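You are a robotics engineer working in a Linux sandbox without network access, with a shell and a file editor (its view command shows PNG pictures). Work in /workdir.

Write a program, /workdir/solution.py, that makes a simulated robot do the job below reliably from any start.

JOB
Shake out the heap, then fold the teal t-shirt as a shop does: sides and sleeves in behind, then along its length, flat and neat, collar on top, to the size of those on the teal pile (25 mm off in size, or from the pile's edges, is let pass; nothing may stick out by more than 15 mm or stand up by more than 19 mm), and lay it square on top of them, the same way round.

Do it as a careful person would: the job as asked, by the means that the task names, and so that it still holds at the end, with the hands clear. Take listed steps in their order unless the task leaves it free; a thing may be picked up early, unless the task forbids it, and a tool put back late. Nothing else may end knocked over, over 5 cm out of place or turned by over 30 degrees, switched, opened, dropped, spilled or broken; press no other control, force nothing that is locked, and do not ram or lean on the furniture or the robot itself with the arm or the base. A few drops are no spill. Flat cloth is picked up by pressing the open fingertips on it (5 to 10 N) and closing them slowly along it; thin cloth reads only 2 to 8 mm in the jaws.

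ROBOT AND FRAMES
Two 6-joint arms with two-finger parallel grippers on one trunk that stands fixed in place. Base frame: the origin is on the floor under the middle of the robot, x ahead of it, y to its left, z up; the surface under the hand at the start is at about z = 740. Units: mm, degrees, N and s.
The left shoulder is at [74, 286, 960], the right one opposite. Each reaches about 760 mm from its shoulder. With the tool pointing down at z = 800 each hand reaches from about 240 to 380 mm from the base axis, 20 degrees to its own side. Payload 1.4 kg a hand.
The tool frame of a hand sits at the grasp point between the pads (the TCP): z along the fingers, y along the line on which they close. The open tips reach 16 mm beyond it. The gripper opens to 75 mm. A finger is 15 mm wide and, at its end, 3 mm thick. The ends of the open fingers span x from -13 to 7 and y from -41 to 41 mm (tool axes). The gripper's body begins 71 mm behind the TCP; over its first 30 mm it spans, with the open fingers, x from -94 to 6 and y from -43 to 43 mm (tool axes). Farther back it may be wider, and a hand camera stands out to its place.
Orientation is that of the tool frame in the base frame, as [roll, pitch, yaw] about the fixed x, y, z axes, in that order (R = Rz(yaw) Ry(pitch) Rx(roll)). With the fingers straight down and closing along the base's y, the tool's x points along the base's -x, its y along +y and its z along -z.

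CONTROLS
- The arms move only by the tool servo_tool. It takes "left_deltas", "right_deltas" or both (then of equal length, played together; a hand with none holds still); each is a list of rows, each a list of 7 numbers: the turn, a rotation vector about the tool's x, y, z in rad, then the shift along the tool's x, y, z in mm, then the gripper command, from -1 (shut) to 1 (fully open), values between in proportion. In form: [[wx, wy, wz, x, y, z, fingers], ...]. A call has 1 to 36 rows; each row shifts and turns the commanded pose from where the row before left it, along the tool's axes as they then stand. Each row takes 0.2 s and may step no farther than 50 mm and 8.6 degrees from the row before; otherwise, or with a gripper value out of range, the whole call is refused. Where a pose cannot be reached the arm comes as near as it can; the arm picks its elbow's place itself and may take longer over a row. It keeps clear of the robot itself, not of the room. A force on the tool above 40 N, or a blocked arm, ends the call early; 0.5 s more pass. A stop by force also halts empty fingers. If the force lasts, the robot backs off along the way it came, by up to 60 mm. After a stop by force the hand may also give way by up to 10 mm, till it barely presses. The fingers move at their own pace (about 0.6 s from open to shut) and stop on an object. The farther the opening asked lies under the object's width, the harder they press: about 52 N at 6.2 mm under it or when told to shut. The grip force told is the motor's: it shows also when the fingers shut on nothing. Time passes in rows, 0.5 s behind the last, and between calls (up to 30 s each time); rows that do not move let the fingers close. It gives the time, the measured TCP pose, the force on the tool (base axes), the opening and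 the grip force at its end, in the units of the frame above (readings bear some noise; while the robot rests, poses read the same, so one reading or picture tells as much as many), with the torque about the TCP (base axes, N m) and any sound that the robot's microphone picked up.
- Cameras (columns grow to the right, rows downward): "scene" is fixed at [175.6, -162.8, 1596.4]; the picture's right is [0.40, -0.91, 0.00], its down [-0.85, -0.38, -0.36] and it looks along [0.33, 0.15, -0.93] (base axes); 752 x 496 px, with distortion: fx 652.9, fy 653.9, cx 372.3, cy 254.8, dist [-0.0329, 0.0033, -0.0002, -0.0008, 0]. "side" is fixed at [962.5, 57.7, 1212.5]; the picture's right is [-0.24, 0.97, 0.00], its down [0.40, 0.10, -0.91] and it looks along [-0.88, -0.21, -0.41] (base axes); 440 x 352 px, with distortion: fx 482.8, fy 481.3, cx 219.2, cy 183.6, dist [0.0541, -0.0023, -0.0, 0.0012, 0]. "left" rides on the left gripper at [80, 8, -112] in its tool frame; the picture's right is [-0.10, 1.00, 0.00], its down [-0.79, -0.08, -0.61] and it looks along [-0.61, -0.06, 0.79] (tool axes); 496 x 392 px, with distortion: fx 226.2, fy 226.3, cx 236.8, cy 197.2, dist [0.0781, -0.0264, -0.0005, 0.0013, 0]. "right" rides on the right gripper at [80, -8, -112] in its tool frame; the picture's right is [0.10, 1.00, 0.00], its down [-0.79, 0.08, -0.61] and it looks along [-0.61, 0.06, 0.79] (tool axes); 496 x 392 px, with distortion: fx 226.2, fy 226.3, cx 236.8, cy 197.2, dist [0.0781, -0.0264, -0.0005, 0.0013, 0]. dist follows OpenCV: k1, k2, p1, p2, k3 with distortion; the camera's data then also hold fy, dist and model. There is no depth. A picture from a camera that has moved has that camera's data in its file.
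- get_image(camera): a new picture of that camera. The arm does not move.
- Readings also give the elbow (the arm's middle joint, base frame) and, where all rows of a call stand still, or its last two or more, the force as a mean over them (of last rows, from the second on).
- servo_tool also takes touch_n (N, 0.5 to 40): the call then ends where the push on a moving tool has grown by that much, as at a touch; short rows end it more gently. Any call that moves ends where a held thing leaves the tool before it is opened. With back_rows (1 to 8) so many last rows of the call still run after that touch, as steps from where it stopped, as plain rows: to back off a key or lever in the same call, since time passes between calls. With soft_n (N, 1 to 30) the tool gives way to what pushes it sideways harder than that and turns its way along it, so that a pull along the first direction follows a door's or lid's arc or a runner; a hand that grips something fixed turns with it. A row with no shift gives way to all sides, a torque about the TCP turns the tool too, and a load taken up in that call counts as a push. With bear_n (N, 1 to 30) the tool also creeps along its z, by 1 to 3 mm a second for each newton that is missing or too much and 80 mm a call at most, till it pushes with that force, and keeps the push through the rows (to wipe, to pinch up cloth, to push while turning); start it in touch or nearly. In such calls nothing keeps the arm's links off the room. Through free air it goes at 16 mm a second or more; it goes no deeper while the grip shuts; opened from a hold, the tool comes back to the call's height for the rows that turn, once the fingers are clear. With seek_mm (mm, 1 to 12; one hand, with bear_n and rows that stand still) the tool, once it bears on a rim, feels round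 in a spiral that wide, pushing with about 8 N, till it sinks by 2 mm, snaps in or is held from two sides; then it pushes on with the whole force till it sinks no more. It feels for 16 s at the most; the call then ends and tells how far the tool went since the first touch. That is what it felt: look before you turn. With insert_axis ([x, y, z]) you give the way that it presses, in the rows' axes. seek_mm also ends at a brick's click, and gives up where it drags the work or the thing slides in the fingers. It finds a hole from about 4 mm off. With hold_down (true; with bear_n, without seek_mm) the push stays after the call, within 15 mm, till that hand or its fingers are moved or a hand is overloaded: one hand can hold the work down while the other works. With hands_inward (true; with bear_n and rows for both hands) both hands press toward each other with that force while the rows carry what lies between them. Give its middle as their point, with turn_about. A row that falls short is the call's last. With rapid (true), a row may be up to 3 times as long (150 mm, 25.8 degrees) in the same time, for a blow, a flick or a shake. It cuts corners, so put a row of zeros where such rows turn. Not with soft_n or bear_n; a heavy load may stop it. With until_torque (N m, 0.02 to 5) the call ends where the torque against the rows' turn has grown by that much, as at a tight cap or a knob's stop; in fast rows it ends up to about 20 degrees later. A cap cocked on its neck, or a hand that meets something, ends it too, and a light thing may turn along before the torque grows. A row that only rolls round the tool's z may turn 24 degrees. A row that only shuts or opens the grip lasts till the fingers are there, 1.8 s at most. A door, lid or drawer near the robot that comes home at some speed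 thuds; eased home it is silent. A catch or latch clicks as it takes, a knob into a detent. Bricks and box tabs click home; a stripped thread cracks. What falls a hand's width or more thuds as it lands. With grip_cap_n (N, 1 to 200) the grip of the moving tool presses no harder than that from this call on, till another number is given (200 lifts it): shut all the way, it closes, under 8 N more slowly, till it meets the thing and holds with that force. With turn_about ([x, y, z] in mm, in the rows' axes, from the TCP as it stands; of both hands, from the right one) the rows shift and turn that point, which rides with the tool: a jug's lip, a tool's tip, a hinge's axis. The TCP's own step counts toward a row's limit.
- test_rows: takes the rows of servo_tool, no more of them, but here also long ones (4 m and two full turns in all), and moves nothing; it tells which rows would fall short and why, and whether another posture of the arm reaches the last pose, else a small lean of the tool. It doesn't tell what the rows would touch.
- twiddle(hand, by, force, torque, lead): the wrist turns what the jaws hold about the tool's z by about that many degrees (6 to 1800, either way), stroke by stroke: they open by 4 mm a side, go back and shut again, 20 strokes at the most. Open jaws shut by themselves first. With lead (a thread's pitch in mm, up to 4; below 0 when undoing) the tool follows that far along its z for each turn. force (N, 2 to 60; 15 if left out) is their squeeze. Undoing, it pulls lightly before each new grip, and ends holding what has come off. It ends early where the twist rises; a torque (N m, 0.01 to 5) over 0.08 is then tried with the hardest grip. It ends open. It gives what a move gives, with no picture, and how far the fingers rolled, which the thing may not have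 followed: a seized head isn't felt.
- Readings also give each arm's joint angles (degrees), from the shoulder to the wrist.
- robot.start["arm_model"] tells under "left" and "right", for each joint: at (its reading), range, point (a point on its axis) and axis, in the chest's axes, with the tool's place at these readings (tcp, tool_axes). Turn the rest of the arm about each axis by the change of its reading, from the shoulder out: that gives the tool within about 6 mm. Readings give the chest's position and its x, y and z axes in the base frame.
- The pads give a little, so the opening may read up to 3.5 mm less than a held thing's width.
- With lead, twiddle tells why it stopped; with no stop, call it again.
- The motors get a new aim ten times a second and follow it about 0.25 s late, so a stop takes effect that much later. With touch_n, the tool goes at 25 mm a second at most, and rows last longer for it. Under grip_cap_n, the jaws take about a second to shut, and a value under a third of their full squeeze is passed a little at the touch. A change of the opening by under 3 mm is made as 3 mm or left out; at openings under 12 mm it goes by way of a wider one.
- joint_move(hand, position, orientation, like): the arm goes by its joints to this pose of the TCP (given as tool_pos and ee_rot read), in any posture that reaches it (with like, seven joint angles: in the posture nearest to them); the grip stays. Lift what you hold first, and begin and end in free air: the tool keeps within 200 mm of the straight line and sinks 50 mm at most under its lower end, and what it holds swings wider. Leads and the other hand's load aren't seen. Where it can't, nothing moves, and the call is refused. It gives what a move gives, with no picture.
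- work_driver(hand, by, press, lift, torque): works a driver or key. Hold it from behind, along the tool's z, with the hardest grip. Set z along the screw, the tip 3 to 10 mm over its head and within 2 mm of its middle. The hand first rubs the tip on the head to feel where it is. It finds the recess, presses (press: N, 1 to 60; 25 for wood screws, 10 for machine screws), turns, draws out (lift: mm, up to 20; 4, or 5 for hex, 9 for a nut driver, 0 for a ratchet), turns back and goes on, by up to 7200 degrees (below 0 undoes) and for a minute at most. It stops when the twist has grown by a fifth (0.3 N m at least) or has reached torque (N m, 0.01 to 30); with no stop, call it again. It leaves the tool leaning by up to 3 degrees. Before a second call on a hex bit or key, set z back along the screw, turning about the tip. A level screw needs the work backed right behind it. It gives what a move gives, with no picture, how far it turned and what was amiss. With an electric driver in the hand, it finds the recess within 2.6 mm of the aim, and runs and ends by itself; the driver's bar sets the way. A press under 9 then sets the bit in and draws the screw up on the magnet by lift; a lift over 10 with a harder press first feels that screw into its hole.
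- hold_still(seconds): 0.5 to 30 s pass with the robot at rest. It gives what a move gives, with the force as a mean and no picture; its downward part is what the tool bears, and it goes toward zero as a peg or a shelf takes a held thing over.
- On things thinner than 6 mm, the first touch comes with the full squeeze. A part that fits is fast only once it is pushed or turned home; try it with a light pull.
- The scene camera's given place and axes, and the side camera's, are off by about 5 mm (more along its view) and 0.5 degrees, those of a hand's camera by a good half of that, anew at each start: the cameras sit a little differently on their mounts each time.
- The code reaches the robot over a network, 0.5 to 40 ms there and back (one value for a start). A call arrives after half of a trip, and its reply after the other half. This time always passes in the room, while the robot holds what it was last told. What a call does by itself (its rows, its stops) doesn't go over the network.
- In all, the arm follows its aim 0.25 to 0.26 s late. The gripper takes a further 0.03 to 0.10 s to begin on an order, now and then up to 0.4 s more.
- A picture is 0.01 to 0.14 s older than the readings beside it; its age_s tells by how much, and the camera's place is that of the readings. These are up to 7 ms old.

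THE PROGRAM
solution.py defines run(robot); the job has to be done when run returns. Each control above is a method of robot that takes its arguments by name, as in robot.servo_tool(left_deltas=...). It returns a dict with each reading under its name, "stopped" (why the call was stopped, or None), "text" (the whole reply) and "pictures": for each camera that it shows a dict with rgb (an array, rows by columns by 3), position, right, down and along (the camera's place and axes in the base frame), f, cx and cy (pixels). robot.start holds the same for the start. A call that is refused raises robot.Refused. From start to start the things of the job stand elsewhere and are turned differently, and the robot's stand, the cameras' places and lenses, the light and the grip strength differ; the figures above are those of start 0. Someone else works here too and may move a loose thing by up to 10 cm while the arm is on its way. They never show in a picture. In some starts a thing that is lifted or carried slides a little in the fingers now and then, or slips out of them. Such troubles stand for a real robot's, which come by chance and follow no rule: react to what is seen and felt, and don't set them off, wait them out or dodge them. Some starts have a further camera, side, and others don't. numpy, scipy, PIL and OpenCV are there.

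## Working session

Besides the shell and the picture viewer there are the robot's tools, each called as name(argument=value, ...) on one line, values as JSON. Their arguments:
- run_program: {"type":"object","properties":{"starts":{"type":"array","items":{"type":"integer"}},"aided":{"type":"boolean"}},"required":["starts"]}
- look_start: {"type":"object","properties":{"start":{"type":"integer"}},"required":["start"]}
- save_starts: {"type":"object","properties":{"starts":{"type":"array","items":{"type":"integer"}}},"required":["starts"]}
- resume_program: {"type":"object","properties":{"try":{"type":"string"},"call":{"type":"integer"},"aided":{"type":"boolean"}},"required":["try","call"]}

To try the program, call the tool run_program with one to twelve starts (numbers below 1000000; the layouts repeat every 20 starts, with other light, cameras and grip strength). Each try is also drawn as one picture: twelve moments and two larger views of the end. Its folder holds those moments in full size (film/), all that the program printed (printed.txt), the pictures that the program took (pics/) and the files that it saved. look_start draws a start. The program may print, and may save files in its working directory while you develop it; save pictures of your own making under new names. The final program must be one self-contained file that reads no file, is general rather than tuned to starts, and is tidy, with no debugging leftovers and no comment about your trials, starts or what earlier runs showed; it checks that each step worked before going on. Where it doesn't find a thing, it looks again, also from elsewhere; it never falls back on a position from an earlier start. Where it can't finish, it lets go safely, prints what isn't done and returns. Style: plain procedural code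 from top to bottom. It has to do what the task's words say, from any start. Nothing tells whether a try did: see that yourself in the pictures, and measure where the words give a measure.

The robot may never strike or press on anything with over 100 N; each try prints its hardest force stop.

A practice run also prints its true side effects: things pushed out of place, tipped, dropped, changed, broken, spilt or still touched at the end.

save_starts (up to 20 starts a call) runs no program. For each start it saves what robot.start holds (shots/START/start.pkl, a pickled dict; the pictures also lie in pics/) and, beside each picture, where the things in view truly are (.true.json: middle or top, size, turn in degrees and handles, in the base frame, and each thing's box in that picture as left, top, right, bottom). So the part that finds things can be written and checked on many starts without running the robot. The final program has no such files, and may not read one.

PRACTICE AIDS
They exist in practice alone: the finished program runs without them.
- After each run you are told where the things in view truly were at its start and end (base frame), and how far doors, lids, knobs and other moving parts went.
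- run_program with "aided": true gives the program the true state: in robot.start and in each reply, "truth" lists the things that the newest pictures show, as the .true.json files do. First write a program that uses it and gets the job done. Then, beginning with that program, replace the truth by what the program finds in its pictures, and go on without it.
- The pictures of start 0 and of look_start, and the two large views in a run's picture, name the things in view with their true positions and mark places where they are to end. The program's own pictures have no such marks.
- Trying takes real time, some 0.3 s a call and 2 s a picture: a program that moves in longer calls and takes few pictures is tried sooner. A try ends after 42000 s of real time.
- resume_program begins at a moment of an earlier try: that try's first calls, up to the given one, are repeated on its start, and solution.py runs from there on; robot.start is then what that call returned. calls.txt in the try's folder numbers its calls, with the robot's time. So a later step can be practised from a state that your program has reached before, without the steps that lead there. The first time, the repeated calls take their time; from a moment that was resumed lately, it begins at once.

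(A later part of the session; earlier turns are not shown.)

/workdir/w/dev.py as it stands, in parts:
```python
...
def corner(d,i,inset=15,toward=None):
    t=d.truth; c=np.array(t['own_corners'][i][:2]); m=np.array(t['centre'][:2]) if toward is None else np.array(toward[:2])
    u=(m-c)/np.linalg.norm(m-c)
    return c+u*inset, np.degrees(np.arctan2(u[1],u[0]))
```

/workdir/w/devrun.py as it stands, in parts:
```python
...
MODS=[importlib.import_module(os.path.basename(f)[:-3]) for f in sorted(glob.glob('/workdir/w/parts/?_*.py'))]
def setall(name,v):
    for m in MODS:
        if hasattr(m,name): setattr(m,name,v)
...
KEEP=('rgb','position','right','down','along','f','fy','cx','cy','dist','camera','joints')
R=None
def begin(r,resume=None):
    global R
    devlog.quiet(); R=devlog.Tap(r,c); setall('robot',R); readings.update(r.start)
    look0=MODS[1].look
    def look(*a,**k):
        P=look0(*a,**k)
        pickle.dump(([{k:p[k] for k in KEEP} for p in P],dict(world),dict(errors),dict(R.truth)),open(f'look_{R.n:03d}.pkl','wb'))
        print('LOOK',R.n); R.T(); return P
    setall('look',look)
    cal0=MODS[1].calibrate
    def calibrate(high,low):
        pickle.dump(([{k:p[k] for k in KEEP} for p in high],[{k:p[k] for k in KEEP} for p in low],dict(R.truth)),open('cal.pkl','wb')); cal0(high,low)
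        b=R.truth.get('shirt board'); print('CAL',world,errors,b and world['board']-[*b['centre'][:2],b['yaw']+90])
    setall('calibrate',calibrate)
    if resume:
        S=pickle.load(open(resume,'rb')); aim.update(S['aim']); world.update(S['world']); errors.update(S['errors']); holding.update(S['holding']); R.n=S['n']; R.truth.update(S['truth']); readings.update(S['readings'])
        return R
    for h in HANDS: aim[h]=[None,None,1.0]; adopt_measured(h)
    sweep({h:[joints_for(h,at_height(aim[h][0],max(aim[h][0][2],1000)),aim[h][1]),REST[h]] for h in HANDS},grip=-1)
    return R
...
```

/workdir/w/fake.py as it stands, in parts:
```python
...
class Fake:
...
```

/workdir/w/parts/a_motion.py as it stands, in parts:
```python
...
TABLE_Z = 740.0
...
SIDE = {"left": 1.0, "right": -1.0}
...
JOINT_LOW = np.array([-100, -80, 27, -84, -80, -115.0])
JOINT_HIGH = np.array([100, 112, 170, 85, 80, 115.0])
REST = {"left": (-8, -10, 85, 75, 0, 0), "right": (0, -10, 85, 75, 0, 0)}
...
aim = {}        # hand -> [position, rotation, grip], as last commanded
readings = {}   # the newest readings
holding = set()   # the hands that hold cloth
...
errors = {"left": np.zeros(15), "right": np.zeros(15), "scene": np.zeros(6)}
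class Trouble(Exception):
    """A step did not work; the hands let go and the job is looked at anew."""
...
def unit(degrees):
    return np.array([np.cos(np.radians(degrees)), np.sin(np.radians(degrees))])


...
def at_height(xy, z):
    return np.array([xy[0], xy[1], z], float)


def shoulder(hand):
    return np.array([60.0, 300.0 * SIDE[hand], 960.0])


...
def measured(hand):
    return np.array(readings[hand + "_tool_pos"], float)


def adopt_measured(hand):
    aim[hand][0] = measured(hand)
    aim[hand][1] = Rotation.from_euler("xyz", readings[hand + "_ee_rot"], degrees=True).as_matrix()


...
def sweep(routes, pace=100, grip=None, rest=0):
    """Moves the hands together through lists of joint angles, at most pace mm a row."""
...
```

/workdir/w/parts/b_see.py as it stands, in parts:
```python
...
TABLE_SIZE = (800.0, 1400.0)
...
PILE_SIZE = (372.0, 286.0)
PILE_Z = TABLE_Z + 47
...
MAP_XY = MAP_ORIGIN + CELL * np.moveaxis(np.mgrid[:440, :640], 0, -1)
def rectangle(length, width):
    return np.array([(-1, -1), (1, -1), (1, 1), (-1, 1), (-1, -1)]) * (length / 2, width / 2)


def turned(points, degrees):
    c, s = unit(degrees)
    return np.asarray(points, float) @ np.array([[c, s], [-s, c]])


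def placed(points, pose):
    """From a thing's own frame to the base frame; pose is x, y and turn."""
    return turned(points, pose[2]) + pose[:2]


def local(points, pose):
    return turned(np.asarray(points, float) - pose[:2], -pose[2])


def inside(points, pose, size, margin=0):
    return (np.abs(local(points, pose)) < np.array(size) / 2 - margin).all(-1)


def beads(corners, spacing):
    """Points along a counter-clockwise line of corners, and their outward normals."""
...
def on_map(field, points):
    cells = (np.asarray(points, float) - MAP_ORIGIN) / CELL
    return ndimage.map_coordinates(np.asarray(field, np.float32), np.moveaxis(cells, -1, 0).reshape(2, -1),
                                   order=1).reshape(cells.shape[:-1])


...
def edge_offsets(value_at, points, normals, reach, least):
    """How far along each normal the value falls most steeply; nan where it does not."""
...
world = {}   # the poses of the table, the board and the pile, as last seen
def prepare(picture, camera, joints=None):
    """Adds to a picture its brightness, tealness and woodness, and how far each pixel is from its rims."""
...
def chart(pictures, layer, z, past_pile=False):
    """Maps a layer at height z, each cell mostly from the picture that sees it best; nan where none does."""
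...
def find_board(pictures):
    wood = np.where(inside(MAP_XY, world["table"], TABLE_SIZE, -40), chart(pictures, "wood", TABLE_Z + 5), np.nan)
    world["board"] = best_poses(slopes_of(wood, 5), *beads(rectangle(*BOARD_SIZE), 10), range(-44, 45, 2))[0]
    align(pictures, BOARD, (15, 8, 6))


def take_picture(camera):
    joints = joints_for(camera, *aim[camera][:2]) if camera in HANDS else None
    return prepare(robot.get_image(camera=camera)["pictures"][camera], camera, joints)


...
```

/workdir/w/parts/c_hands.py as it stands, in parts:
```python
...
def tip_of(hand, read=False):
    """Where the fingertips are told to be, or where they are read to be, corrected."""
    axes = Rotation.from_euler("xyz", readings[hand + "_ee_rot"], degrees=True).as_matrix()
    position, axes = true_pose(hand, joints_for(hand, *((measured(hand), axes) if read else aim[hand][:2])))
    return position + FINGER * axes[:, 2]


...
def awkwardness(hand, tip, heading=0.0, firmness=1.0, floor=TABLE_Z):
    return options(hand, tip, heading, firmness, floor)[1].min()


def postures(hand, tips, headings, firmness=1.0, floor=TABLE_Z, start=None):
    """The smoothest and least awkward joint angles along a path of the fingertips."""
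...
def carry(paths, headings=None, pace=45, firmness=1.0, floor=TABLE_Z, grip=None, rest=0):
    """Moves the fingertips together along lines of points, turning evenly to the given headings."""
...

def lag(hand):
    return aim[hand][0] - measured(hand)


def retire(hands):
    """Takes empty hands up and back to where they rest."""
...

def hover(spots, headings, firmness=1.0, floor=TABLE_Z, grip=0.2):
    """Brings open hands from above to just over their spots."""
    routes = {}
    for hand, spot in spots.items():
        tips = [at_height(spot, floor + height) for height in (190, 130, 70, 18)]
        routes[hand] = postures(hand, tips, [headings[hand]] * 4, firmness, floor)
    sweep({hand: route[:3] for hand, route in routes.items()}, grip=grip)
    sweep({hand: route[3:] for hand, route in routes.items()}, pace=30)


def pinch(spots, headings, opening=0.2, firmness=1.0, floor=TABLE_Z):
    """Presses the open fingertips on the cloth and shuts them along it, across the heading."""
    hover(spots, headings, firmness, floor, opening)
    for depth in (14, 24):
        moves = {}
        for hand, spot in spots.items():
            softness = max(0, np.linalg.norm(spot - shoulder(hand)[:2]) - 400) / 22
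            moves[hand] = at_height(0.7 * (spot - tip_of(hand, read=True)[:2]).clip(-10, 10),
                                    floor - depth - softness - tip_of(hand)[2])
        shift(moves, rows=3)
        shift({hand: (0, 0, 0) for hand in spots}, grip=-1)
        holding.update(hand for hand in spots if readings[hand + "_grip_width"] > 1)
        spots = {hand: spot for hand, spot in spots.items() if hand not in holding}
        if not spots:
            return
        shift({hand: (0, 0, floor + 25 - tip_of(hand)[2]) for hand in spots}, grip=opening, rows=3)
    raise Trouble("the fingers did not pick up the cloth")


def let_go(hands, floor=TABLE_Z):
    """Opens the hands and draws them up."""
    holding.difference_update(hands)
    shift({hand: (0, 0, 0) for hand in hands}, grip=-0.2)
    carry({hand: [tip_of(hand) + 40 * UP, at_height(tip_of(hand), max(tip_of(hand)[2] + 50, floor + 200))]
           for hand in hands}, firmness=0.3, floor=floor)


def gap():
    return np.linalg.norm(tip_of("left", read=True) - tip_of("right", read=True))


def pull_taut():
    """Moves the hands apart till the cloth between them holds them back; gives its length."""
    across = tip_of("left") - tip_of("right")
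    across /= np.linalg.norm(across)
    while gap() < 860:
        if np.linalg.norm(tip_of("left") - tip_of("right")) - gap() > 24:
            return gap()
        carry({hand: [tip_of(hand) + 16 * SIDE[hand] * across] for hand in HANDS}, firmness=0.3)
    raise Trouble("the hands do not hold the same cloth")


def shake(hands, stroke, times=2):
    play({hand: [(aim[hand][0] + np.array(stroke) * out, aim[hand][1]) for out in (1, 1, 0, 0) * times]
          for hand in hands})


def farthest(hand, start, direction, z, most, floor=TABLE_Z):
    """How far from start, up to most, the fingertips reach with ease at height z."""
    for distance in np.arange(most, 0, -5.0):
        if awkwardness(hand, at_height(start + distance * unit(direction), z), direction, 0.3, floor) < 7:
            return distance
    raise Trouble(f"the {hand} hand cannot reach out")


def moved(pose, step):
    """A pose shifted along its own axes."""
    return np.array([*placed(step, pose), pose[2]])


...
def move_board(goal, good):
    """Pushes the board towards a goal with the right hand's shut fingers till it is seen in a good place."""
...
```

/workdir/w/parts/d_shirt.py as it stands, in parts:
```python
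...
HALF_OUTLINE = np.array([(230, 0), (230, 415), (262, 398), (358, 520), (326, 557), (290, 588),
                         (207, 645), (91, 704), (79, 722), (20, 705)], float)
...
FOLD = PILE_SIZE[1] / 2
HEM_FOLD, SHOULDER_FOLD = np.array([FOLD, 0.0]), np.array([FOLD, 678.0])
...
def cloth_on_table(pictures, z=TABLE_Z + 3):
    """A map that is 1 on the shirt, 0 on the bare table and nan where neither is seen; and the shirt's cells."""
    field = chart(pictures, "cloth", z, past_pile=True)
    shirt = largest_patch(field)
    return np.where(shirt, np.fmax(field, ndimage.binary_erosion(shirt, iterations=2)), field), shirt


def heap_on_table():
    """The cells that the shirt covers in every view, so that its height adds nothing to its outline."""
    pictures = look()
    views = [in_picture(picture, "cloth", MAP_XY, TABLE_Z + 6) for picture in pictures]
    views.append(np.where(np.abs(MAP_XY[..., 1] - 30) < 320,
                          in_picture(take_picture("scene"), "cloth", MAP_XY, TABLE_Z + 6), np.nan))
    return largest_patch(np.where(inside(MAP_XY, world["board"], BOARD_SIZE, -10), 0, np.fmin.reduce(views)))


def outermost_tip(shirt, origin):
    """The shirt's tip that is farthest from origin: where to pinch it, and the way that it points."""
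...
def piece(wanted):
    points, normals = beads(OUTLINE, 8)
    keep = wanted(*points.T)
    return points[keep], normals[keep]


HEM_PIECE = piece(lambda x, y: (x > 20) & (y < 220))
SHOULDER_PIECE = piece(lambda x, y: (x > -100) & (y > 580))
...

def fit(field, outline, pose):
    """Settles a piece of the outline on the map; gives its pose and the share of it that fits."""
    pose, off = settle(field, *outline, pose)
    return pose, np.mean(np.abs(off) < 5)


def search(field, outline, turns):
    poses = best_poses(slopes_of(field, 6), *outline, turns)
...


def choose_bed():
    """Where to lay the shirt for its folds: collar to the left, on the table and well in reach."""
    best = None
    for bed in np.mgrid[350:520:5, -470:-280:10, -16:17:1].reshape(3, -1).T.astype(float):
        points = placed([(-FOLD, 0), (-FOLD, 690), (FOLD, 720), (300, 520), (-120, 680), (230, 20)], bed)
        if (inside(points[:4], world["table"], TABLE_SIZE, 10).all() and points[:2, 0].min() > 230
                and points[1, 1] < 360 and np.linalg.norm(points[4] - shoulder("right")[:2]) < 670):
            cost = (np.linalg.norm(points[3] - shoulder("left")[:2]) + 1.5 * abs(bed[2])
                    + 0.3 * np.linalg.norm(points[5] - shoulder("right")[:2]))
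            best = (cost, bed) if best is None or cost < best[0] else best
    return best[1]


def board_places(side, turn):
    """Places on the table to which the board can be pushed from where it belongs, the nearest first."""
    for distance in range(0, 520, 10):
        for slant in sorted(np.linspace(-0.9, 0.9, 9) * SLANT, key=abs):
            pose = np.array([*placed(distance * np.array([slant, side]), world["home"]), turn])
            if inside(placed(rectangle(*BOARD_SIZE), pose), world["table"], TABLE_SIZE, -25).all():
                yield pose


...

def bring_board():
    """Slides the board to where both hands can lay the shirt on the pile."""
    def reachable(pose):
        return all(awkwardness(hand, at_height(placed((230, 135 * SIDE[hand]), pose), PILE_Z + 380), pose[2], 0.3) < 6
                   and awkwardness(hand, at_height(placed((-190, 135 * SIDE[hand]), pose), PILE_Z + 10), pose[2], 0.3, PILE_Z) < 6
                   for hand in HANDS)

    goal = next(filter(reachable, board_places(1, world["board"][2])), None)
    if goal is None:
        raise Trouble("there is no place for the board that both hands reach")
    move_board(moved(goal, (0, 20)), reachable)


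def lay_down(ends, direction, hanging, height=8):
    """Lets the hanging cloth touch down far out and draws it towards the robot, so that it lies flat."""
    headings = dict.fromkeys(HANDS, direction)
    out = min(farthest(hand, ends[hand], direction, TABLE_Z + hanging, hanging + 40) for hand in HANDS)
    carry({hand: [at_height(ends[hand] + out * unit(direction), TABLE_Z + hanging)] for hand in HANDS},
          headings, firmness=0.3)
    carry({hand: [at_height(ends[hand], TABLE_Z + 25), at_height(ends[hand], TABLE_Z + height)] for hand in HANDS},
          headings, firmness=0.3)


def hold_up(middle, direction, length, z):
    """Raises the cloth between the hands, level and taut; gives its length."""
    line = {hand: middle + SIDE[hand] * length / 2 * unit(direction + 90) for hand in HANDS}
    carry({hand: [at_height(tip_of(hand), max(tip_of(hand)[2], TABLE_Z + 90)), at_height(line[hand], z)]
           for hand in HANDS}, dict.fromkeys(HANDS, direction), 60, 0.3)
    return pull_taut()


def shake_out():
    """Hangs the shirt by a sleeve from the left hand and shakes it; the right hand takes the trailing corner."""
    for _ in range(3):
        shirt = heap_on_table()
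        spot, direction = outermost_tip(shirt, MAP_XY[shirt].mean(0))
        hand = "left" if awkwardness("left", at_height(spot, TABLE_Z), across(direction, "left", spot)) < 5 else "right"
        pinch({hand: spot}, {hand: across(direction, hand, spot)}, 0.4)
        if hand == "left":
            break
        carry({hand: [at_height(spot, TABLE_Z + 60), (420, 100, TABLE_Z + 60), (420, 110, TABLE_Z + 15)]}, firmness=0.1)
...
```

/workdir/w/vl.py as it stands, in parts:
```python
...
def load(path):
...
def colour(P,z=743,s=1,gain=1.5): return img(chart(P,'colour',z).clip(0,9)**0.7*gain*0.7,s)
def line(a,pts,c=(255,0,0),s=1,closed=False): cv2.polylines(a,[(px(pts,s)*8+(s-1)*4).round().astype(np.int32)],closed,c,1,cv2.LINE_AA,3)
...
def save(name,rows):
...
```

View /workdir/w/o.png

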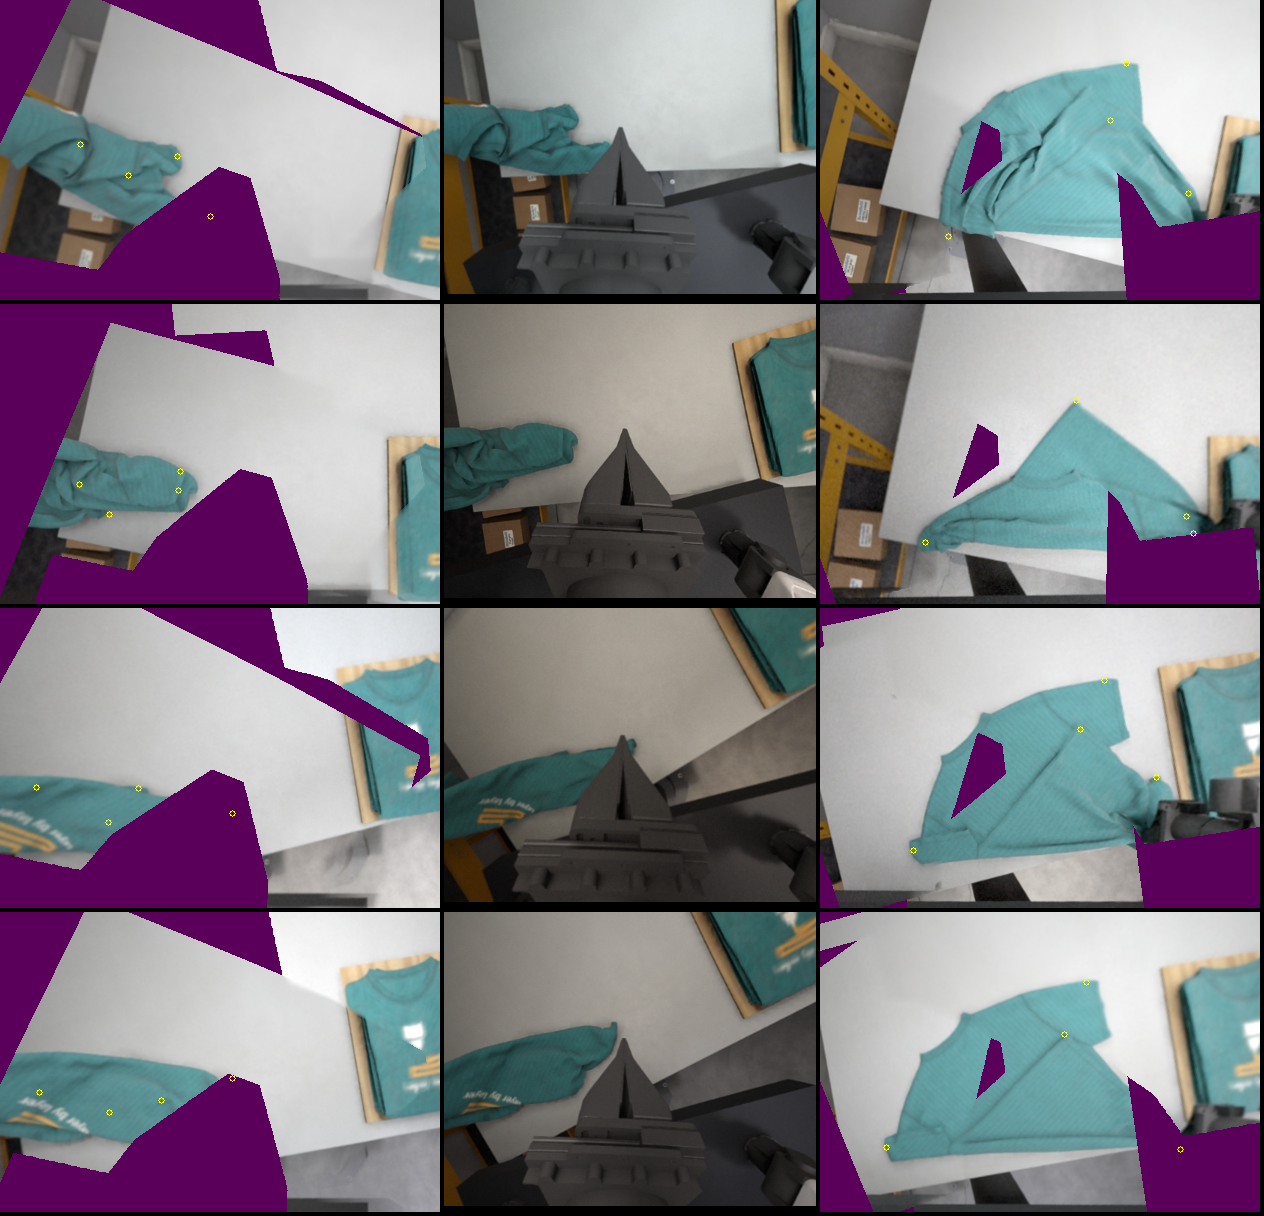

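```bash
cd /workdir/w; cat > t5.py <<'E'
from vl import *
out=[]
for s in (20,21,22,24,25,27,29,32,33,34,38,39):
    w,e=pickle.load(open(f'cal_{s}.pkl','rb')); world.update(w); errors.update(e); world['bed']=bed=choose_bed()
    pics,t=pickle.load(open(f'../runs/009_start{s}/pics.pkl','rb')); p=prepare(pics[0],'scene'); print(s,np.array(p['position']),np.array(p['along'])*10,np.array(p['right'])*10,p['f'],p['rgb'].shape)
    a=colour([p],gain=1.2); line(a,placed(OUTLINE,bed)); line(a,placed(rectangle(*TABLE_SIZE),world['table']),(0,0,255)); out.append(cv2.resize(a,None,fx=.6,fy=.6,interpolation=cv2.INTER_AREA))
save('o.png',[out[:4],out[4:8],out[8:]])
for s in range(20):
    p=pickle.load(open(f'../shots/{s}/start.pkl','rb'))['pictures']['scene']; print(s,np.array(p['position']),np.array(p['along'])*10,np.array(p['right'])*10,p['f'],p['rgb'].shape)
E
python3 t5.py
```

```text
20 [ 164.7  -12.1 1584.6] [ 2.7 -2.3 -9.3] [-6.5 -7.6  0. ] 642.3 (496, 752, 3)
21 [ 282.3  -68.5 1619.3] [ 0.6 -1.2 -9.9] [-8.9 -4.5  0. ] 652.9 (496, 752, 3)
22 [ 466.8  -83.7 1674.6] [-0.9  2.4 -9.7] [9.4 3.5 0. ] 609.2 (496, 752, 3)
24 [ 304.9   11.9 1681.4] [ 1.8  0.1 -9.8] [  0.5 -10.    0. ] 652.9 (496, 752, 3)
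25 [ 278.9 -106.5 1666.5] [ 1.4  2.8 -9.5] [ 9.  -4.5  0. ] 652.9 (496, 752, 3)
27 [ 233.4  -86.  1613.2] [ 1.3 -1.4 -9.8] [-7.2 -6.9  0. ] 652.9 (496, 752, 3)
29 [ 326.6  176.2 1682.3] [ 1.1 -0.8 -9.9] [-5.7 -8.2  0. ] 652.9 (496, 752, 3)
32 [ 119.7  135.6 1587.9] [ 3.6 -2.  -9.1] [-4.8 -8.8  0. ] 652.9 (496, 752, 3)
33 [ 256.8  -73.7 1633.9] [ 1.6  4.3 -8.9] [ 9.3 -3.6  0. ] 652.9 (496, 752, 3)
34 [ 199.6  152.9 1608.8] [ 2.3 -2.  -9.5] [-6.6 -7.5  0. ] 652.9 (496, 752, 3)
38 [  70.6   52.1 1723. ] [ 3.6  0.4 -9.3] [ 1.  -9.9  0. ] 652.9 (496, 752, 3)
39 [ 191.6  203.6 1679.3] [ 2.1 -0.  -9.8] [ -0.2 -10.    0. ] 652.9 (496, 752, 3)
0 [ 175.6 -162.8 1596.4] [ 3.3  1.5 -9.3] [ 4.  -9.1  0. ] 652.9 (496, 752, 3)
1 [  66.9 -119.1 1567. ] [ 4.7  0.7 -8.8] [ 1.5 -9.9  0. ] 652.9 (496, 752, 3)
2 [ 373.3  -15.4 1703.7] [-0.2  1.6 -9.9] [9.9 1.2 0. ] 652.9 (496, 752, 3)
3 [  59.4   38.8 1661.5] [ 4.4 -0.2 -9. ] [ -0.4 -10.    0. ] 652.9 (496, 752, 3)
4 [ 531.8 -114.4 1678.2] [-1.2  2.5 -9.6] [9.1 4.2 0. ] 592.7 (496, 752, 3)
5 [ 377.8 -133.5 1666.1] [-0.1  2.5 -9.7] [10.   0.6  0. ] 652.9 (496, 752, 3)
6 [ 202.6   81.6 1717.1] [ 1.7 -0.4 -9.8] [-2.  -9.8  0. ] 652.9 (496, 752, 3)
7 [ 206.1 -108.7 1609.5] [ 2.4 -0.1 -9.7] [ -0.4 -10.    0. ] 652.9 (496, 752, 3)
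8 [  89.7 -125.2 1571.7] [ 4.2  1.6 -8.9] [ 3.6 -9.3  0. ] 652.9 (496, 752, 3)
9 [ 346.3 -155.9 1665.2] [ 0.1  3.1 -9.5] [10.  -0.4  0. ] 652.9 (496, 752, 3)
10 [ 215.8  105.8 1666. ] [ 2.6  1.3 -9.6] [ 4.5 -8.9  0. ] 652.9 (496, 752, 3)
11 [ 102.6  -34.  1708.3] [ 4.2  1.3 -9. ] [ 3.  -9.5  0. ] 652.9 (496, 752, 3)
12 [ 241.8  129.  1608.3] [ 1.6 -1.6 -9.7] [-7.  -7.2  0. ] 652.9 (496, 752, 3)
13 [ 221.3 -196.5 1727.8] [ 1.6  3.2 -9.3] [ 9.  -4.4  0. ] 473.3 (496, 752, 3)
14 [ 454.5   -6.3 1613. ] [-1.8  0.7 -9.8] [3.8 9.2 0. ] 652.9 (496, 752, 3)
15 [ 532.1 -173.2 1578.6] [-2.9  2.2 -9.3] [6.1 7.9 0. ] 652.9 (496, 752, 3)
16 [ 236.8  115.  1699.5] [ 1.9  1.  -9.8] [ 4.5 -8.9  0. ] 652.9 (496, 752, 3)
17 [ 230.8   20.1 1598. ] [ 2.1 -2.3 -9.5] [-7.4 -6.7  0. ] 652.9 (496, 752, 3)
18 [ 236.6  -53.3 1651.2] [ 1.8  3.8 -9.1] [ 9.  -4.3  0. ] 652.9 (496, 752, 3)
19 [ 567.   383.6 1644.8] [-2.6 -2.8 -9.2] [-7.2  6.9  0. ] 652.9 (496, 752, 3)
```

View /workdir/w/o.png

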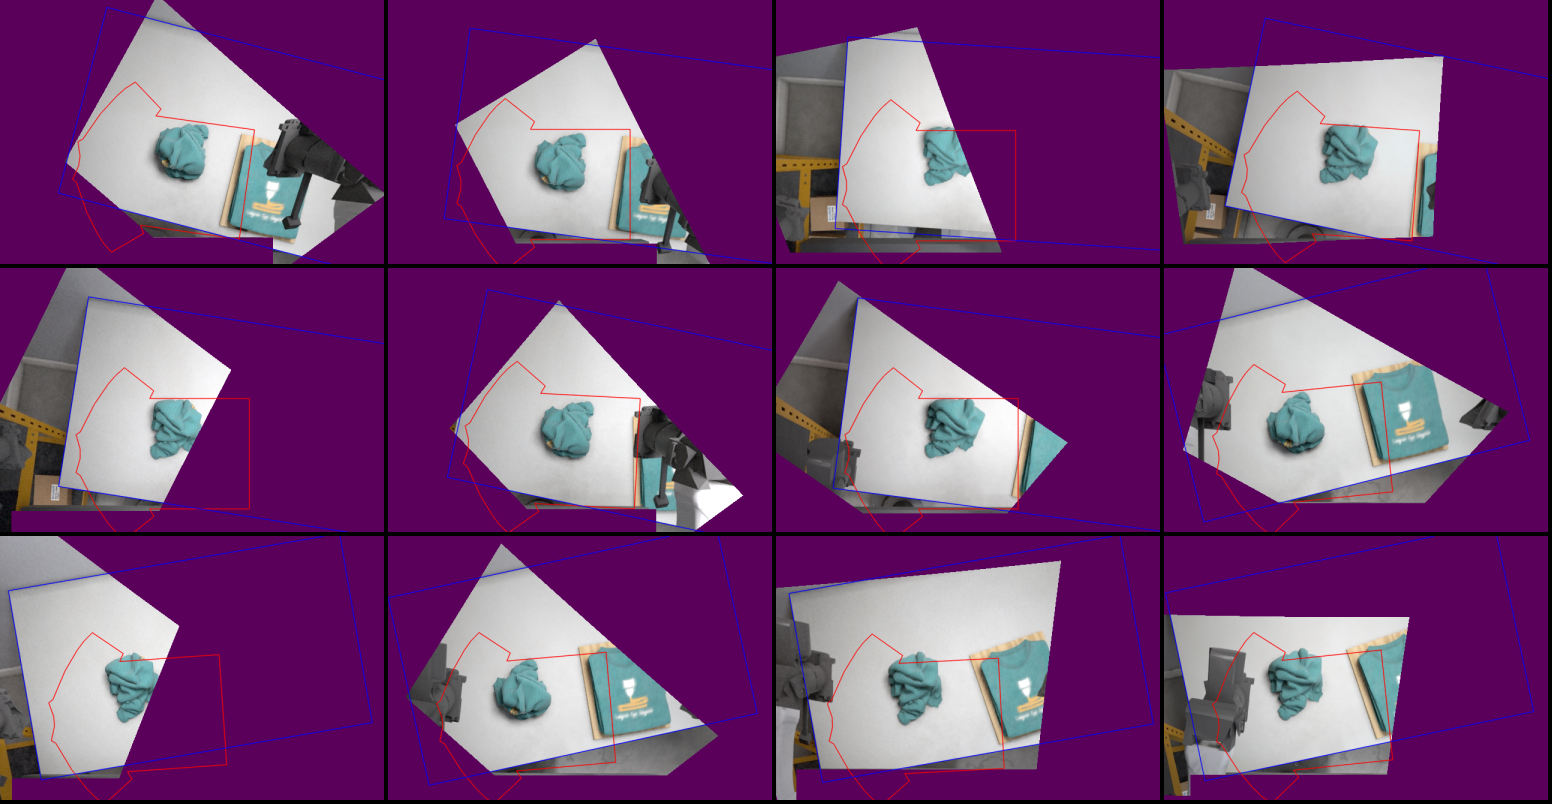

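```bash
cd /workdir; cp -r w/parts w/parts_A; python3 - <<'E'
p='w/parts/a_motion.py'; s=open(p).read()
s=s.replace("JOINT_HIGH = np.array([100, 112, 170,","JOINT_HIGH = np.array([100, 112, 160,")
open(p,'w').write(s)
p='w/parts/c_hands.py'; s=open(p).read()
s=s.replace('''def lag(hand):
    return aim[hand][0] - measured(hand)


''','')
s=s.replace('''def hover(spots''','''def peek(hand, spot):
    """A picture of the table around a spot, by the camera of an empty hand."""
    sweep({hand: postures(hand, [at_height(np.subtract(spot, (55, 0)), TABLE_Z + 290)], [0], 5)}, grip=-1, rest=1)
    return take_picture(hand)


def hover(spots''')
s=s.replace("def pinch(spots, headings, opening=0.2,","def pinch(spots, headings, opening=0.4,")
i=s.index('def pull_taut'); j=s.index('def shake(')
s=s[:i]+'''def pull_taut():
    """Moves the hands apart till the cloth between them holds them back; gives its length."""
    across = tip_of("left") - tip_of("right")
    across /= np.linalg.norm(across)
    while gap() < 860:
        strain = np.linalg.norm(tip_of("left") - tip_of("right")) - gap()
        if strain > 30:
            return gap()
        carry({hand: [tip_of(hand) + (50 - strain) / 2 * SIDE[hand] * across] for hand in HANDS}, firmness=0.3)
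    raise Trouble("the hands do not hold the same cloth")


'''+s[j:]
i=s.index('def farthest'); j=s.index('def moved')
s=s[:i]+'''def farthest(hand, start, direction, z, most, heading):
    """How far from start, up to most, the fingertips reach with ease at height z."""
    for distance in np.arange(most, 0, -10.0):
        if awkwardness(hand, at_height(start + distance * unit(direction), z), heading, 0.3) < 7:
            return distance
    raise Trouble(f"the {hand} hand cannot reach out")


'''+s[j:]
open(p,'w').write(s)

p='w/parts/d_shirt.py'; s=open(p).read()
s=s.replace("np.abs(MAP_XY[..., 1] - 30) < 320","np.abs(MAP_XY[..., 1] + 40) < 240")
i=s.index('HEM_PIECE ='); j=s.index('def fit(')
s=s[:i]+'''HEM_PIECE = piece(lambda x, y: (x > -90) & (y < 220))
SHOULDER_PIECE = piece(lambda x, y: (x > -100) & (y > 580))
FAR_PIECE = piece(lambda x, y: (x > -100) & (x < 290))
NEAR_SHOULDER_PIECE = piece(lambda x, y: (x < 100) & (y > 580))
NEAR_SLEEVE_PIECE = piece(lambda x, y: (x < 90) & (y > 330))


'''+s[j:]
i=s.index('def choose_bed'); j=s.index('def board_places')
s=s[:i]+'''def choose_bed():
    """Where to lay the shirt for its folds: collar to the left, on the table and well in reach."""
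    def fits(bed):
        points = placed([(-FOLD, 0), (-FOLD, 690), (FOLD, 720)], bed)
        return inside(points, world["table"], TABLE_SIZE, 12).all() and points[:2, 0].min() > 240 and points[1, 1] < 410

    return min(filter(fits, np.mgrid[370:520:5, -470:-250:10, -12:13:1].reshape(3, -1).T.astype(float)),
               key=lambda bed: placed((0, 400), bed)[0] - 0.5 * bed[1] + abs(bed[2]))


'''+s[j:]
i=s.index('def bring_board')
s=s[:i]+'''def bring_board():
    """Slides the board to where both hands can lay the shirt on the pile."""
    def reachable(pose, limit=7):
        return all(awkwardness(hand, at_height(placed((x, 125 * SIDE[hand]), pose), PILE_Z + z),
                               pose[2] + PACKET_HEADINGS[hand], 0.3, PILE_Z) < limit
                   for hand in HANDS for x, z in ((230, 360), (-175, 10)))

    goal = next((pose for pose in board_places(1, world["board"][2]) if pose[0] > 400 and reachable(pose, 5)), None)
    if goal is None:
        raise Trouble("there is no place for the board that both hands reach")
    print("board goal", goal)
    move_board(moved(goal, (0, 15)), reachable)


def lay_down(ends, direction, hanging, headings, height=8, floor=TABLE_Z):
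    """Lets the hanging cloth touch down in that direction from the ends and draws it to them, so that it lies flat."""
    out = min(farthest(hand, ends[hand], direction, floor + hanging, hanging + 40, headings[hand]) for hand in HANDS)
    carry({hand: [at_height(ends[hand] + out * unit(direction), floor + hanging)] for hand in HANDS},
          headings, firmness=0.3)
    carry({hand: [at_height(ends[hand], floor + height + 15), at_height(ends[hand], floor + height)] for hand in HANDS},
          headings, 40, 0.3, floor)


def hold_up(middle, direction, length, z):
    """Raises the cloth between the hands, level and taut; gives its length."""
    line = {hand: middle + SIDE[hand] * length / 2 * unit(direction + 90) for hand in HANDS}
    carry({hand: [at_height(tip_of(hand), max(tip_of(hand)[2], TABLE_Z + 90)), at_height(line[hand], z)]
           for hand in HANDS}, dict.fromkeys(HANDS, direction), 60, 0.3)
    return pull_taut()


def shake_out():
    """Hangs the shirt by a sleeve from the left hand and shakes it; the right hand takes the trailing corner."""
    for _ in range(3):
        shirt = heap_on_table()
        spot, direction = outermost_tip(shirt, MAP_XY[shirt].mean(0))
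        hand = "left" if awkwardness("left", at_height(spot, TABLE_Z), across(direction, "left", spot)) < 5 else "right"
        pinch({hand: spot}, {hand: across(direction, hand, spot)})
        if hand == "left":
            break
        carry({hand: [at_height(spot, TABLE_Z + 60), (420, 100, TABLE_Z + 60), (420, 110, TABLE_Z + 15)]}, firmness=0.1)
        let_go([hand])
        retire([hand])
    sweep({"right": [(-35, -10, 85, 75, 0, 0)]})
    carry({"left": [at_height(spot, 900), (400, -40, 1250), (350, -20, 1490)]}, {"left": -45}, 60, 0.1)
    shake(["left"], (0, 0, -100))
    carry({"left": [(370, -110, 1420), (400, 150, 1370), at_height(placed((20, 725), world["bed"]), 1290)]},
          {"left": 0}, 50, 0.1)
    _, shirt = cloth_on_table([peek("right", (390, -90))])
    spot, direction = outermost_tip(shirt & (MAP_XY[..., 1] < 200), tip_of("left")[:2] + (0, 200))
    pinch({"right": spot}, {"right": across(direction, "right", spot)})


def lay_on_bed(length):
    """Hangs the shirt from the line between the hands and lays that along the near side of the bed."""
    bed = world["bed"]
    length = hold_up(placed((100, 340), bed), bed[2], length, 1290)
    print("line", length)
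    shake(HANDS, (0, 0, -60), 1)
    lay_down({hand: placed((-FOLD, 340 + SIDE[hand] * (length + 16) / 2), bed) for hand in HANDS},
             bed[2], 490, dict.fromkeys(HANDS, bed[2]))


def spread_out():
    """From a sleeve and the opposite corner of the hem to a flat shirt, held at its near shoulder."""
    middle = world["bed"][1] + 325
    length = hold_up(np.array([450.0, middle]), 0, np.linalg.norm(tip_of("left") - tip_of("right")), 1290)
    print("diagonal", length)
    shake(HANDS, (90, 0, 0))
    lay_down({hand: np.array([740, middle - 50 + SIDE[hand] * (length + 16) / 2]) for hand in HANDS},
             180, 450, dict.fromkeys(HANDS, 0), 75)
    let_go(["left"])
    field, _ = cloth_on_table([peek("left", (400, middle + 40))])
    pose, share = search(field, NEAR_SLEEVE_PIECE, range(15, 75, 3))
    print("sleeve", pose, share)
    pose, share = fit(field, NEAR_SHOULDER_PIECE, pose)
    print("shoulder", pose, share)
    if share < 0.5:
        raise Trouble("the shoulder does not lie open")
    pinch({"left": placed(SHOULDER_FOLD * (-1, 1) - (0, 8), pose)}, {"left": pose[2]})
    lay_on_bed(600)


def fold_near_side():
    """Takes the hem where the near fold is to run, and lays the shirt down again with that side under it."""
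    bed = world["bed"]
    let_go(["right"])
    field, _ = cloth_on_table([peek("right", placed((x, 30), bed)) for x in (170, -10)])
    pose, share = search(field, HEM_PIECE, bed[2] + np.arange(-24, 25, 3))
    print("hem", pose, share)
    if share < 0.6:
        raise Trouble("the hem does not lie open")
    pinch({"right": placed(HEM_FOLD * (-1, 1) + (0, 6), pose)}, {"right": pose[2]})
    lay_on_bed(620)
    let_go(HANDS)
    retire(HANDS)


def edge_at(field, pose, start, end, reach=45):
    """How far the cloth's edge lies outside of a line in the frame of pose; outside is on the line's right."""
    points, normals = beads(np.array([start, end], float), 8)
    off = edge_offsets(lambda p: on_map(field, p), placed(points, pose), turned(normals, pose[2]), reach, 0.3)
    if np.isfinite(off).mean() < 0.3:
        raise Trouble("an edge of the shirt is not where it should be")
    return np.nanmedian(off)


def inspect():
    pictures = look()
    field, shirt = cloth_on_table(pictures)
    pose, share = search(field, FAR_PIECE, world["bed"][2] + np.arange(-20, 21, 2))
    hem, hem_share = fit(field, HEM_PIECE, pose)
    top, top_share = fit(field, SHOULDER_PIECE, pose)
    chest = placed(np.mgrid[-70:71:5, 420:561:5].reshape(2, -1).T, top)
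    print_share = np.mean(on_map(chart(pictures, "teal", TABLE_Z + 3), chest) < 0.4)
    print("inspect", pose, share, hem, hem_share, top, top_share, "print", print_share)
    if min(hem_share, top_share) < 0.6 or print_share < 0.05:
        raise Trouble("the shirt does not lie flat and face up")
    return field, hem, top


def fold_far_side():
    """Lifts the far fold line till that side hangs free, and lays it back with the side under it."""
    field, hem, top = inspect()
    frames, rows = {"left": top, "right": hem}, {"left": SHOULDER_FOLD[1] - 8, "right": 6}
    near = {"left": -FOLD - edge_at(field, top, (-FOLD, 620), (-FOLD, 480)),
            "right": -FOLD - edge_at(field, hem, (-FOLD, 200), (-FOLD, 60))}
    print("near", near)
    headings = {hand: frames[hand][2] for hand in HANDS}
    pinch({hand: placed((near[hand] + 2 * FOLD, rows[hand]), frames[hand]) for hand in HANDS}, headings)

    def path(*steps):
        return {hand: [at_height(placed((near[hand] + x, rows[hand] + 4 * SIDE[hand]), frames[hand]), TABLE_Z + z)
                       for x, z in steps] for hand in HANDS}

    carry(path((260, 50), (160, 165), (25, 265)), headings, 40, rest=1)
    carry(path((2 * FOLD - 4, 20), (2 * FOLD, 10)), headings, 25)
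    let_go(HANDS)
    retire(HANDS)


STRIP = np.array([(-FOLD, 0), (FOLD, 0), SHOULDER_FOLD, *HALF_OUTLINE[-3:], *HALF_OUTLINE[:-4:-1] * (-1, 1),
                  SHOULDER_FOLD * (-1, 1), (-FOLD, 0)])
CREASE = 350.0
PACKET_HEADINGS = {"left": -90, "right": 80}


def fold_length():
    """Lifts the strip by its middle, turns it collar forward and lays it down doubled."""
    field, _ = cloth_on_table(look(), TABLE_Z + 7)
    pose, share = search(field, beads(STRIP, 8), world["bed"][2] + np.arange(-14, 15, 2))
    print("strip", pose, share, [(round(edge_at(field, pose, (-FOLD, y + 60), (-FOLD, y))),
                                  round(edge_at(field, pose, (FOLD, y), (FOLD, y + 60)))) for y in range(10, 620, 100)],
          edge_at(field, pose, (-100, 0), (100, 0)), edge_at(field, pose, (25, 705), (-25, 705)))
    near = -FOLD - edge_at(field, pose, (-FOLD, CREASE + 40), (-FOLD, CREASE - 40))
    far = FOLD + edge_at(field, pose, (FOLD, CREASE - 40), (FOLD, CREASE + 40))
    pinch({"left": placed((near + 18, CREASE), pose), "right": placed((far - 18, CREASE), pose)},
          {"left": pose[2], "right": pose[2] + 10})
    half = (far - near) / 2 - 18 + 6
    carry({hand: [at_height(placed(((near + far) / 2 - SIDE[hand] * half, CREASE), pose), TABLE_Z + 400)]
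           for hand in HANDS}, pace=35, firmness=0.3)
    place = np.array([*placed((-90, 0), world["bed"] * (1, 0, 1)) + (0, 110), min(world["table"][2] / 2, 0)])
    place[0] = 350
    middles = np.linspace(placed(((near + far) / 2, CREASE), pose), placed((150, 0), place), 5)[1:]
    turns = np.linspace(pose[2] + 90, place[2], 5)[1:]
    headings = {"left": place[2] - 90, "right": place[2] - 80}
    carry({hand: [at_height(middle + SIDE[hand] * half * unit(turn + 90), TABLE_Z + 400)
                  for middle, turn in zip(middles, turns)] for hand in HANDS}, headings, 35, 0.3)
    lay_down({hand: placed((0, SIDE[hand] * half), place) for hand in HANDS}, place[2], 370, headings, 15)
    let_go(HANDS)
    retire(HANDS)


def find_packet(pictures):
    field, _ = cloth_on_table(pictures, TABLE_Z + 14)
    pose, share = search(field, beads(rectangle(*PILE_SIZE), 8), range(-24, 25, 2))
    corners = rectangle(*PILE_SIZE)
    edges = [edge_at(field, pose, a, b) for a, b in zip(corners, corners[1:])]
    print("packet", pose, share, edges)
    return pose, edges


def stack():
    """Takes the folded shirt by its fold and lays it on the pile."""
    pictures = look()
    find_board(pictures)
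    pose, (right, far, left, near) = find_packet(pictures)
    sides = {"left": FOLD + left - 22, "right": -FOLD - right + 22}
    pinch({hand: placed((-PILE_SIZE[0] / 2 - near + 14, sides[hand]), pose) for hand in HANDS},
          {hand: pose[2] + PACKET_HEADINGS[hand] for hand in HANDS}, 0.6)
    half = (sides["left"] - sides["right"]) / 2 + 6
    carry({hand: [at_height(placed((x, (left - right) / 2 + SIDE[hand] * half), pose), TABLE_Z + z)
                  for x, z in ((-165, 50), (100, 380), (100, 450))] for hand in HANDS}, pace=35, firmness=0.3)
    pile = moved(world["board"], (-8, 4)) + (0, 0, 1)
    lay_down({hand: placed((-PILE_SIZE[0] / 2 + 14, SIDE[hand] * half), pile) for hand in HANDS}, pile[2], 390,
             {hand: pile[2] + PACKET_HEADINGS[hand] for hand in HANDS}, 15, PILE_Z)
    let_go(HANDS, PILE_Z)
    retire(HANDS)


def put_board_back():
    home = world["home"]
    move_board(home, lambda pose: abs(local(home[:2], pose)[1]) < 15)
'''
open(p,'w').write(s)
p='w/devrun.py'; s=open(p).read()
s=s.replace("    cal0=MODS[1].calibrate","""    peek0=MODS[2].peek
    def peek(*a,**k):
        p=peek0(*a,**k)
        pickle.dump(([{k:p[k] for k in KEEP}],dict(world),dict(errors),dict(R.truth)),open(f'look_{R.n:03d}.pkl','wb'))
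        print('PEEK',R.n); R.T(); return p
    setall('peek',peek)
    cal0=MODS[1].calibrate""")
open(p,'w').write(s)
E
cat > w/t_fake.py <<'E'
import sys; sys.path.insert(0,'/workdir/w')
import devrun,devlog,fake,pickle,time,traceback
from d_shirt import *
import d_shirt as d, c_hands as ch, a_motion as am
devlog.quiet=lambda:None
V='-v' in sys.argv
for s in [int(a) for a in sys.argv[1:] if a!='-v']:
    F=fake.Fake(); holding.clear()
    devrun.setall('robot',devlog.Tap(F,am) if V else F); readings.update(F.start)
    for h in HANDS: aim[h]=[None,None,1.0]; adopt_measured(h)
    W,E=pickle.load(open(f'/workdir/w/cal_{s}.pkl','rb')); world.update(W); errors.update(E); world['home']=world['board']
    devrun.setall('take_picture',lambda c:None); devrun.setall('find_board',lambda p:None)
    def mb(g,good): world['board']=g
    d.move_board=mb
    world['bed']=bed=choose_bed(); print('==',s,world['table'],bed)
    d.heap_on_table=lambda:np.ones(MAP_XY.shape[:2],bool); d.cloth_on_table=lambda *a:(None,np.ones(MAP_XY.shape[:2],bool))
    d.outermost_tip=lambda s,o:(np.array([380,-30.]),-90) if holding else (np.array([400,0.]),-150)
    d.fit=lambda f,o,p:(p,1); d.edge_at=lambda *a:0; d.inspect=lambda:(None,bed,bed)
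    def srch(f,o,t):
        if o is NEAR_SLEEVE_PIECE: F.L=660; return np.array([*(np.array([390,bed[1]+400])-turned((-143,678),42)),42]),1
        return (bed,1) if len(o[0])!=len(beads(rectangle(*PILE_SIZE),8)[0]) else (np.array([520,100,0.]),1)
    d.search=srch; F.L=770
    try:
        for f in (make_room,shake_out,spread_out,fold_near_side,fold_far_side,fold_length,bring_board,stack):
            t0=time.time(); t=F.t; f(); print(' ',f.__name__,round(time.time()-t0,1),round(F.t-t),world['board'] if 'o' in f.__name__[-4:] else '')
    except Trouble: print(traceback.format_exc()[-900:])
E
python3 w/t_fake.py 20 27 33
```

```text
== 20 [ 554.4 -423.   -14.6] [ 385. -430.   -8.]
  make_room 0.0 0 [ 331.2 -642.5   -8. ]
  shake_out 0.1 20 [ 331.2 -642.5   -8. ]
diagonal 770.8893710337542
sleeve [ 949.9 -438.2   42. ] 1
shoulder [ 949.9 -438.2   42. ] 1
line 660.0540147267857
  spread_out 0.3 32 [ 331.2 -642.5   -8. ]
hem [ 385. -430.   -8.] 1
line 658.7693303127069
  fold_near_side 0.2 23 
near {'left': -143.0, 'right': -143.0}
  fold_far_side 0.1 15 
strip [ 385. -430.   -8.] 1 [(0, 0), (0, 0), (0, 0), (0, 0), (0, 0), (0, 0), (0, 0)] 0 0
  fold_length 0.2 28 
board goal [ 401.1 -186.    -8. ]
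  bring_board 0.2 0 [ 403.2 -171.1   -8. ]
packet [520. 100.   0.] 1 [0, 0, 0, 0]
  stack 0.2 26 
== 27 [ 521.7 -416.4  -12. ] [ 385. -450.   -2.]
  make_room 0.0 0 [ 290.8 -663.5   -2. ]
  shake_out 0.1 20 [ 290.8 -663.5   -2. ]
diagonal 765.8058836494691
sleeve [ 949.9 -458.2   42. ] 1
shoulder [ 949.9 -458.2   42. ] 1
line 654.5110683279553
  spread_out 0.3 34 [ 290.8 -663.5   -2. ]
hem [ 385. -450.   -2.] 1
line 655.7221766983982
  fold_near_side 0.2 24 
near {'left': -143.0, 'right': -143.0}
  fold_far_side 0.1 15 
strip [ 385. -450.   -2.] 1 [(0, 0), (0, 0), (0, 0), (0, 0), (0, 0), (0, 0), (0, 0)] 0 0
  fold_length 0.2 28 
board goal [ 402.5 -272.1   -2. ]
  bring_board 0.0 0 [ 403.  -257.1   -2. ]
packet [520. 100.   0.] 1 [0, 0, 0, 0]
  stack 0.2 26 
== 33 [ 645.7 -194.3    9.8] [ 420. -280.    3.]
  make_room 0.0 0 [ 550.8 -489.1    3. ]
  shake_out 0.1 20 [ 550.8 -489.1    3. ]
diagonal 769.0390788914583
sleeve [ 949.9 -288.2   42. ] 1
shoulder [ 949.9 -288.2   42. ] 1
line 660.3351332769691
  spread_out 0.3 32 [ 550.8 -489.1    3. ]
hem [ 420. -280.    3.] 1
line 659.1838472130642
  fold_near_side 0.2 24 
near {'left': -143.0, 'right': -143.0}
  fold_far_side 0.1 15 
strip [ 420. -280.    3.] 1 [(0, 0), (0, 0), (0, 0), (0, 0), (0, 0), (0, 0), (0, 0)] 0 0
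  fold_length 0.2 28 
board goal [ 454.2 -215.3    3. ]
  bring_board 0.2 0 [ 453.4 -200.3    3. ]
packet [520. 100.   0.] 1 [0, 0, 0, 0]
  stack 0.2 26 
```

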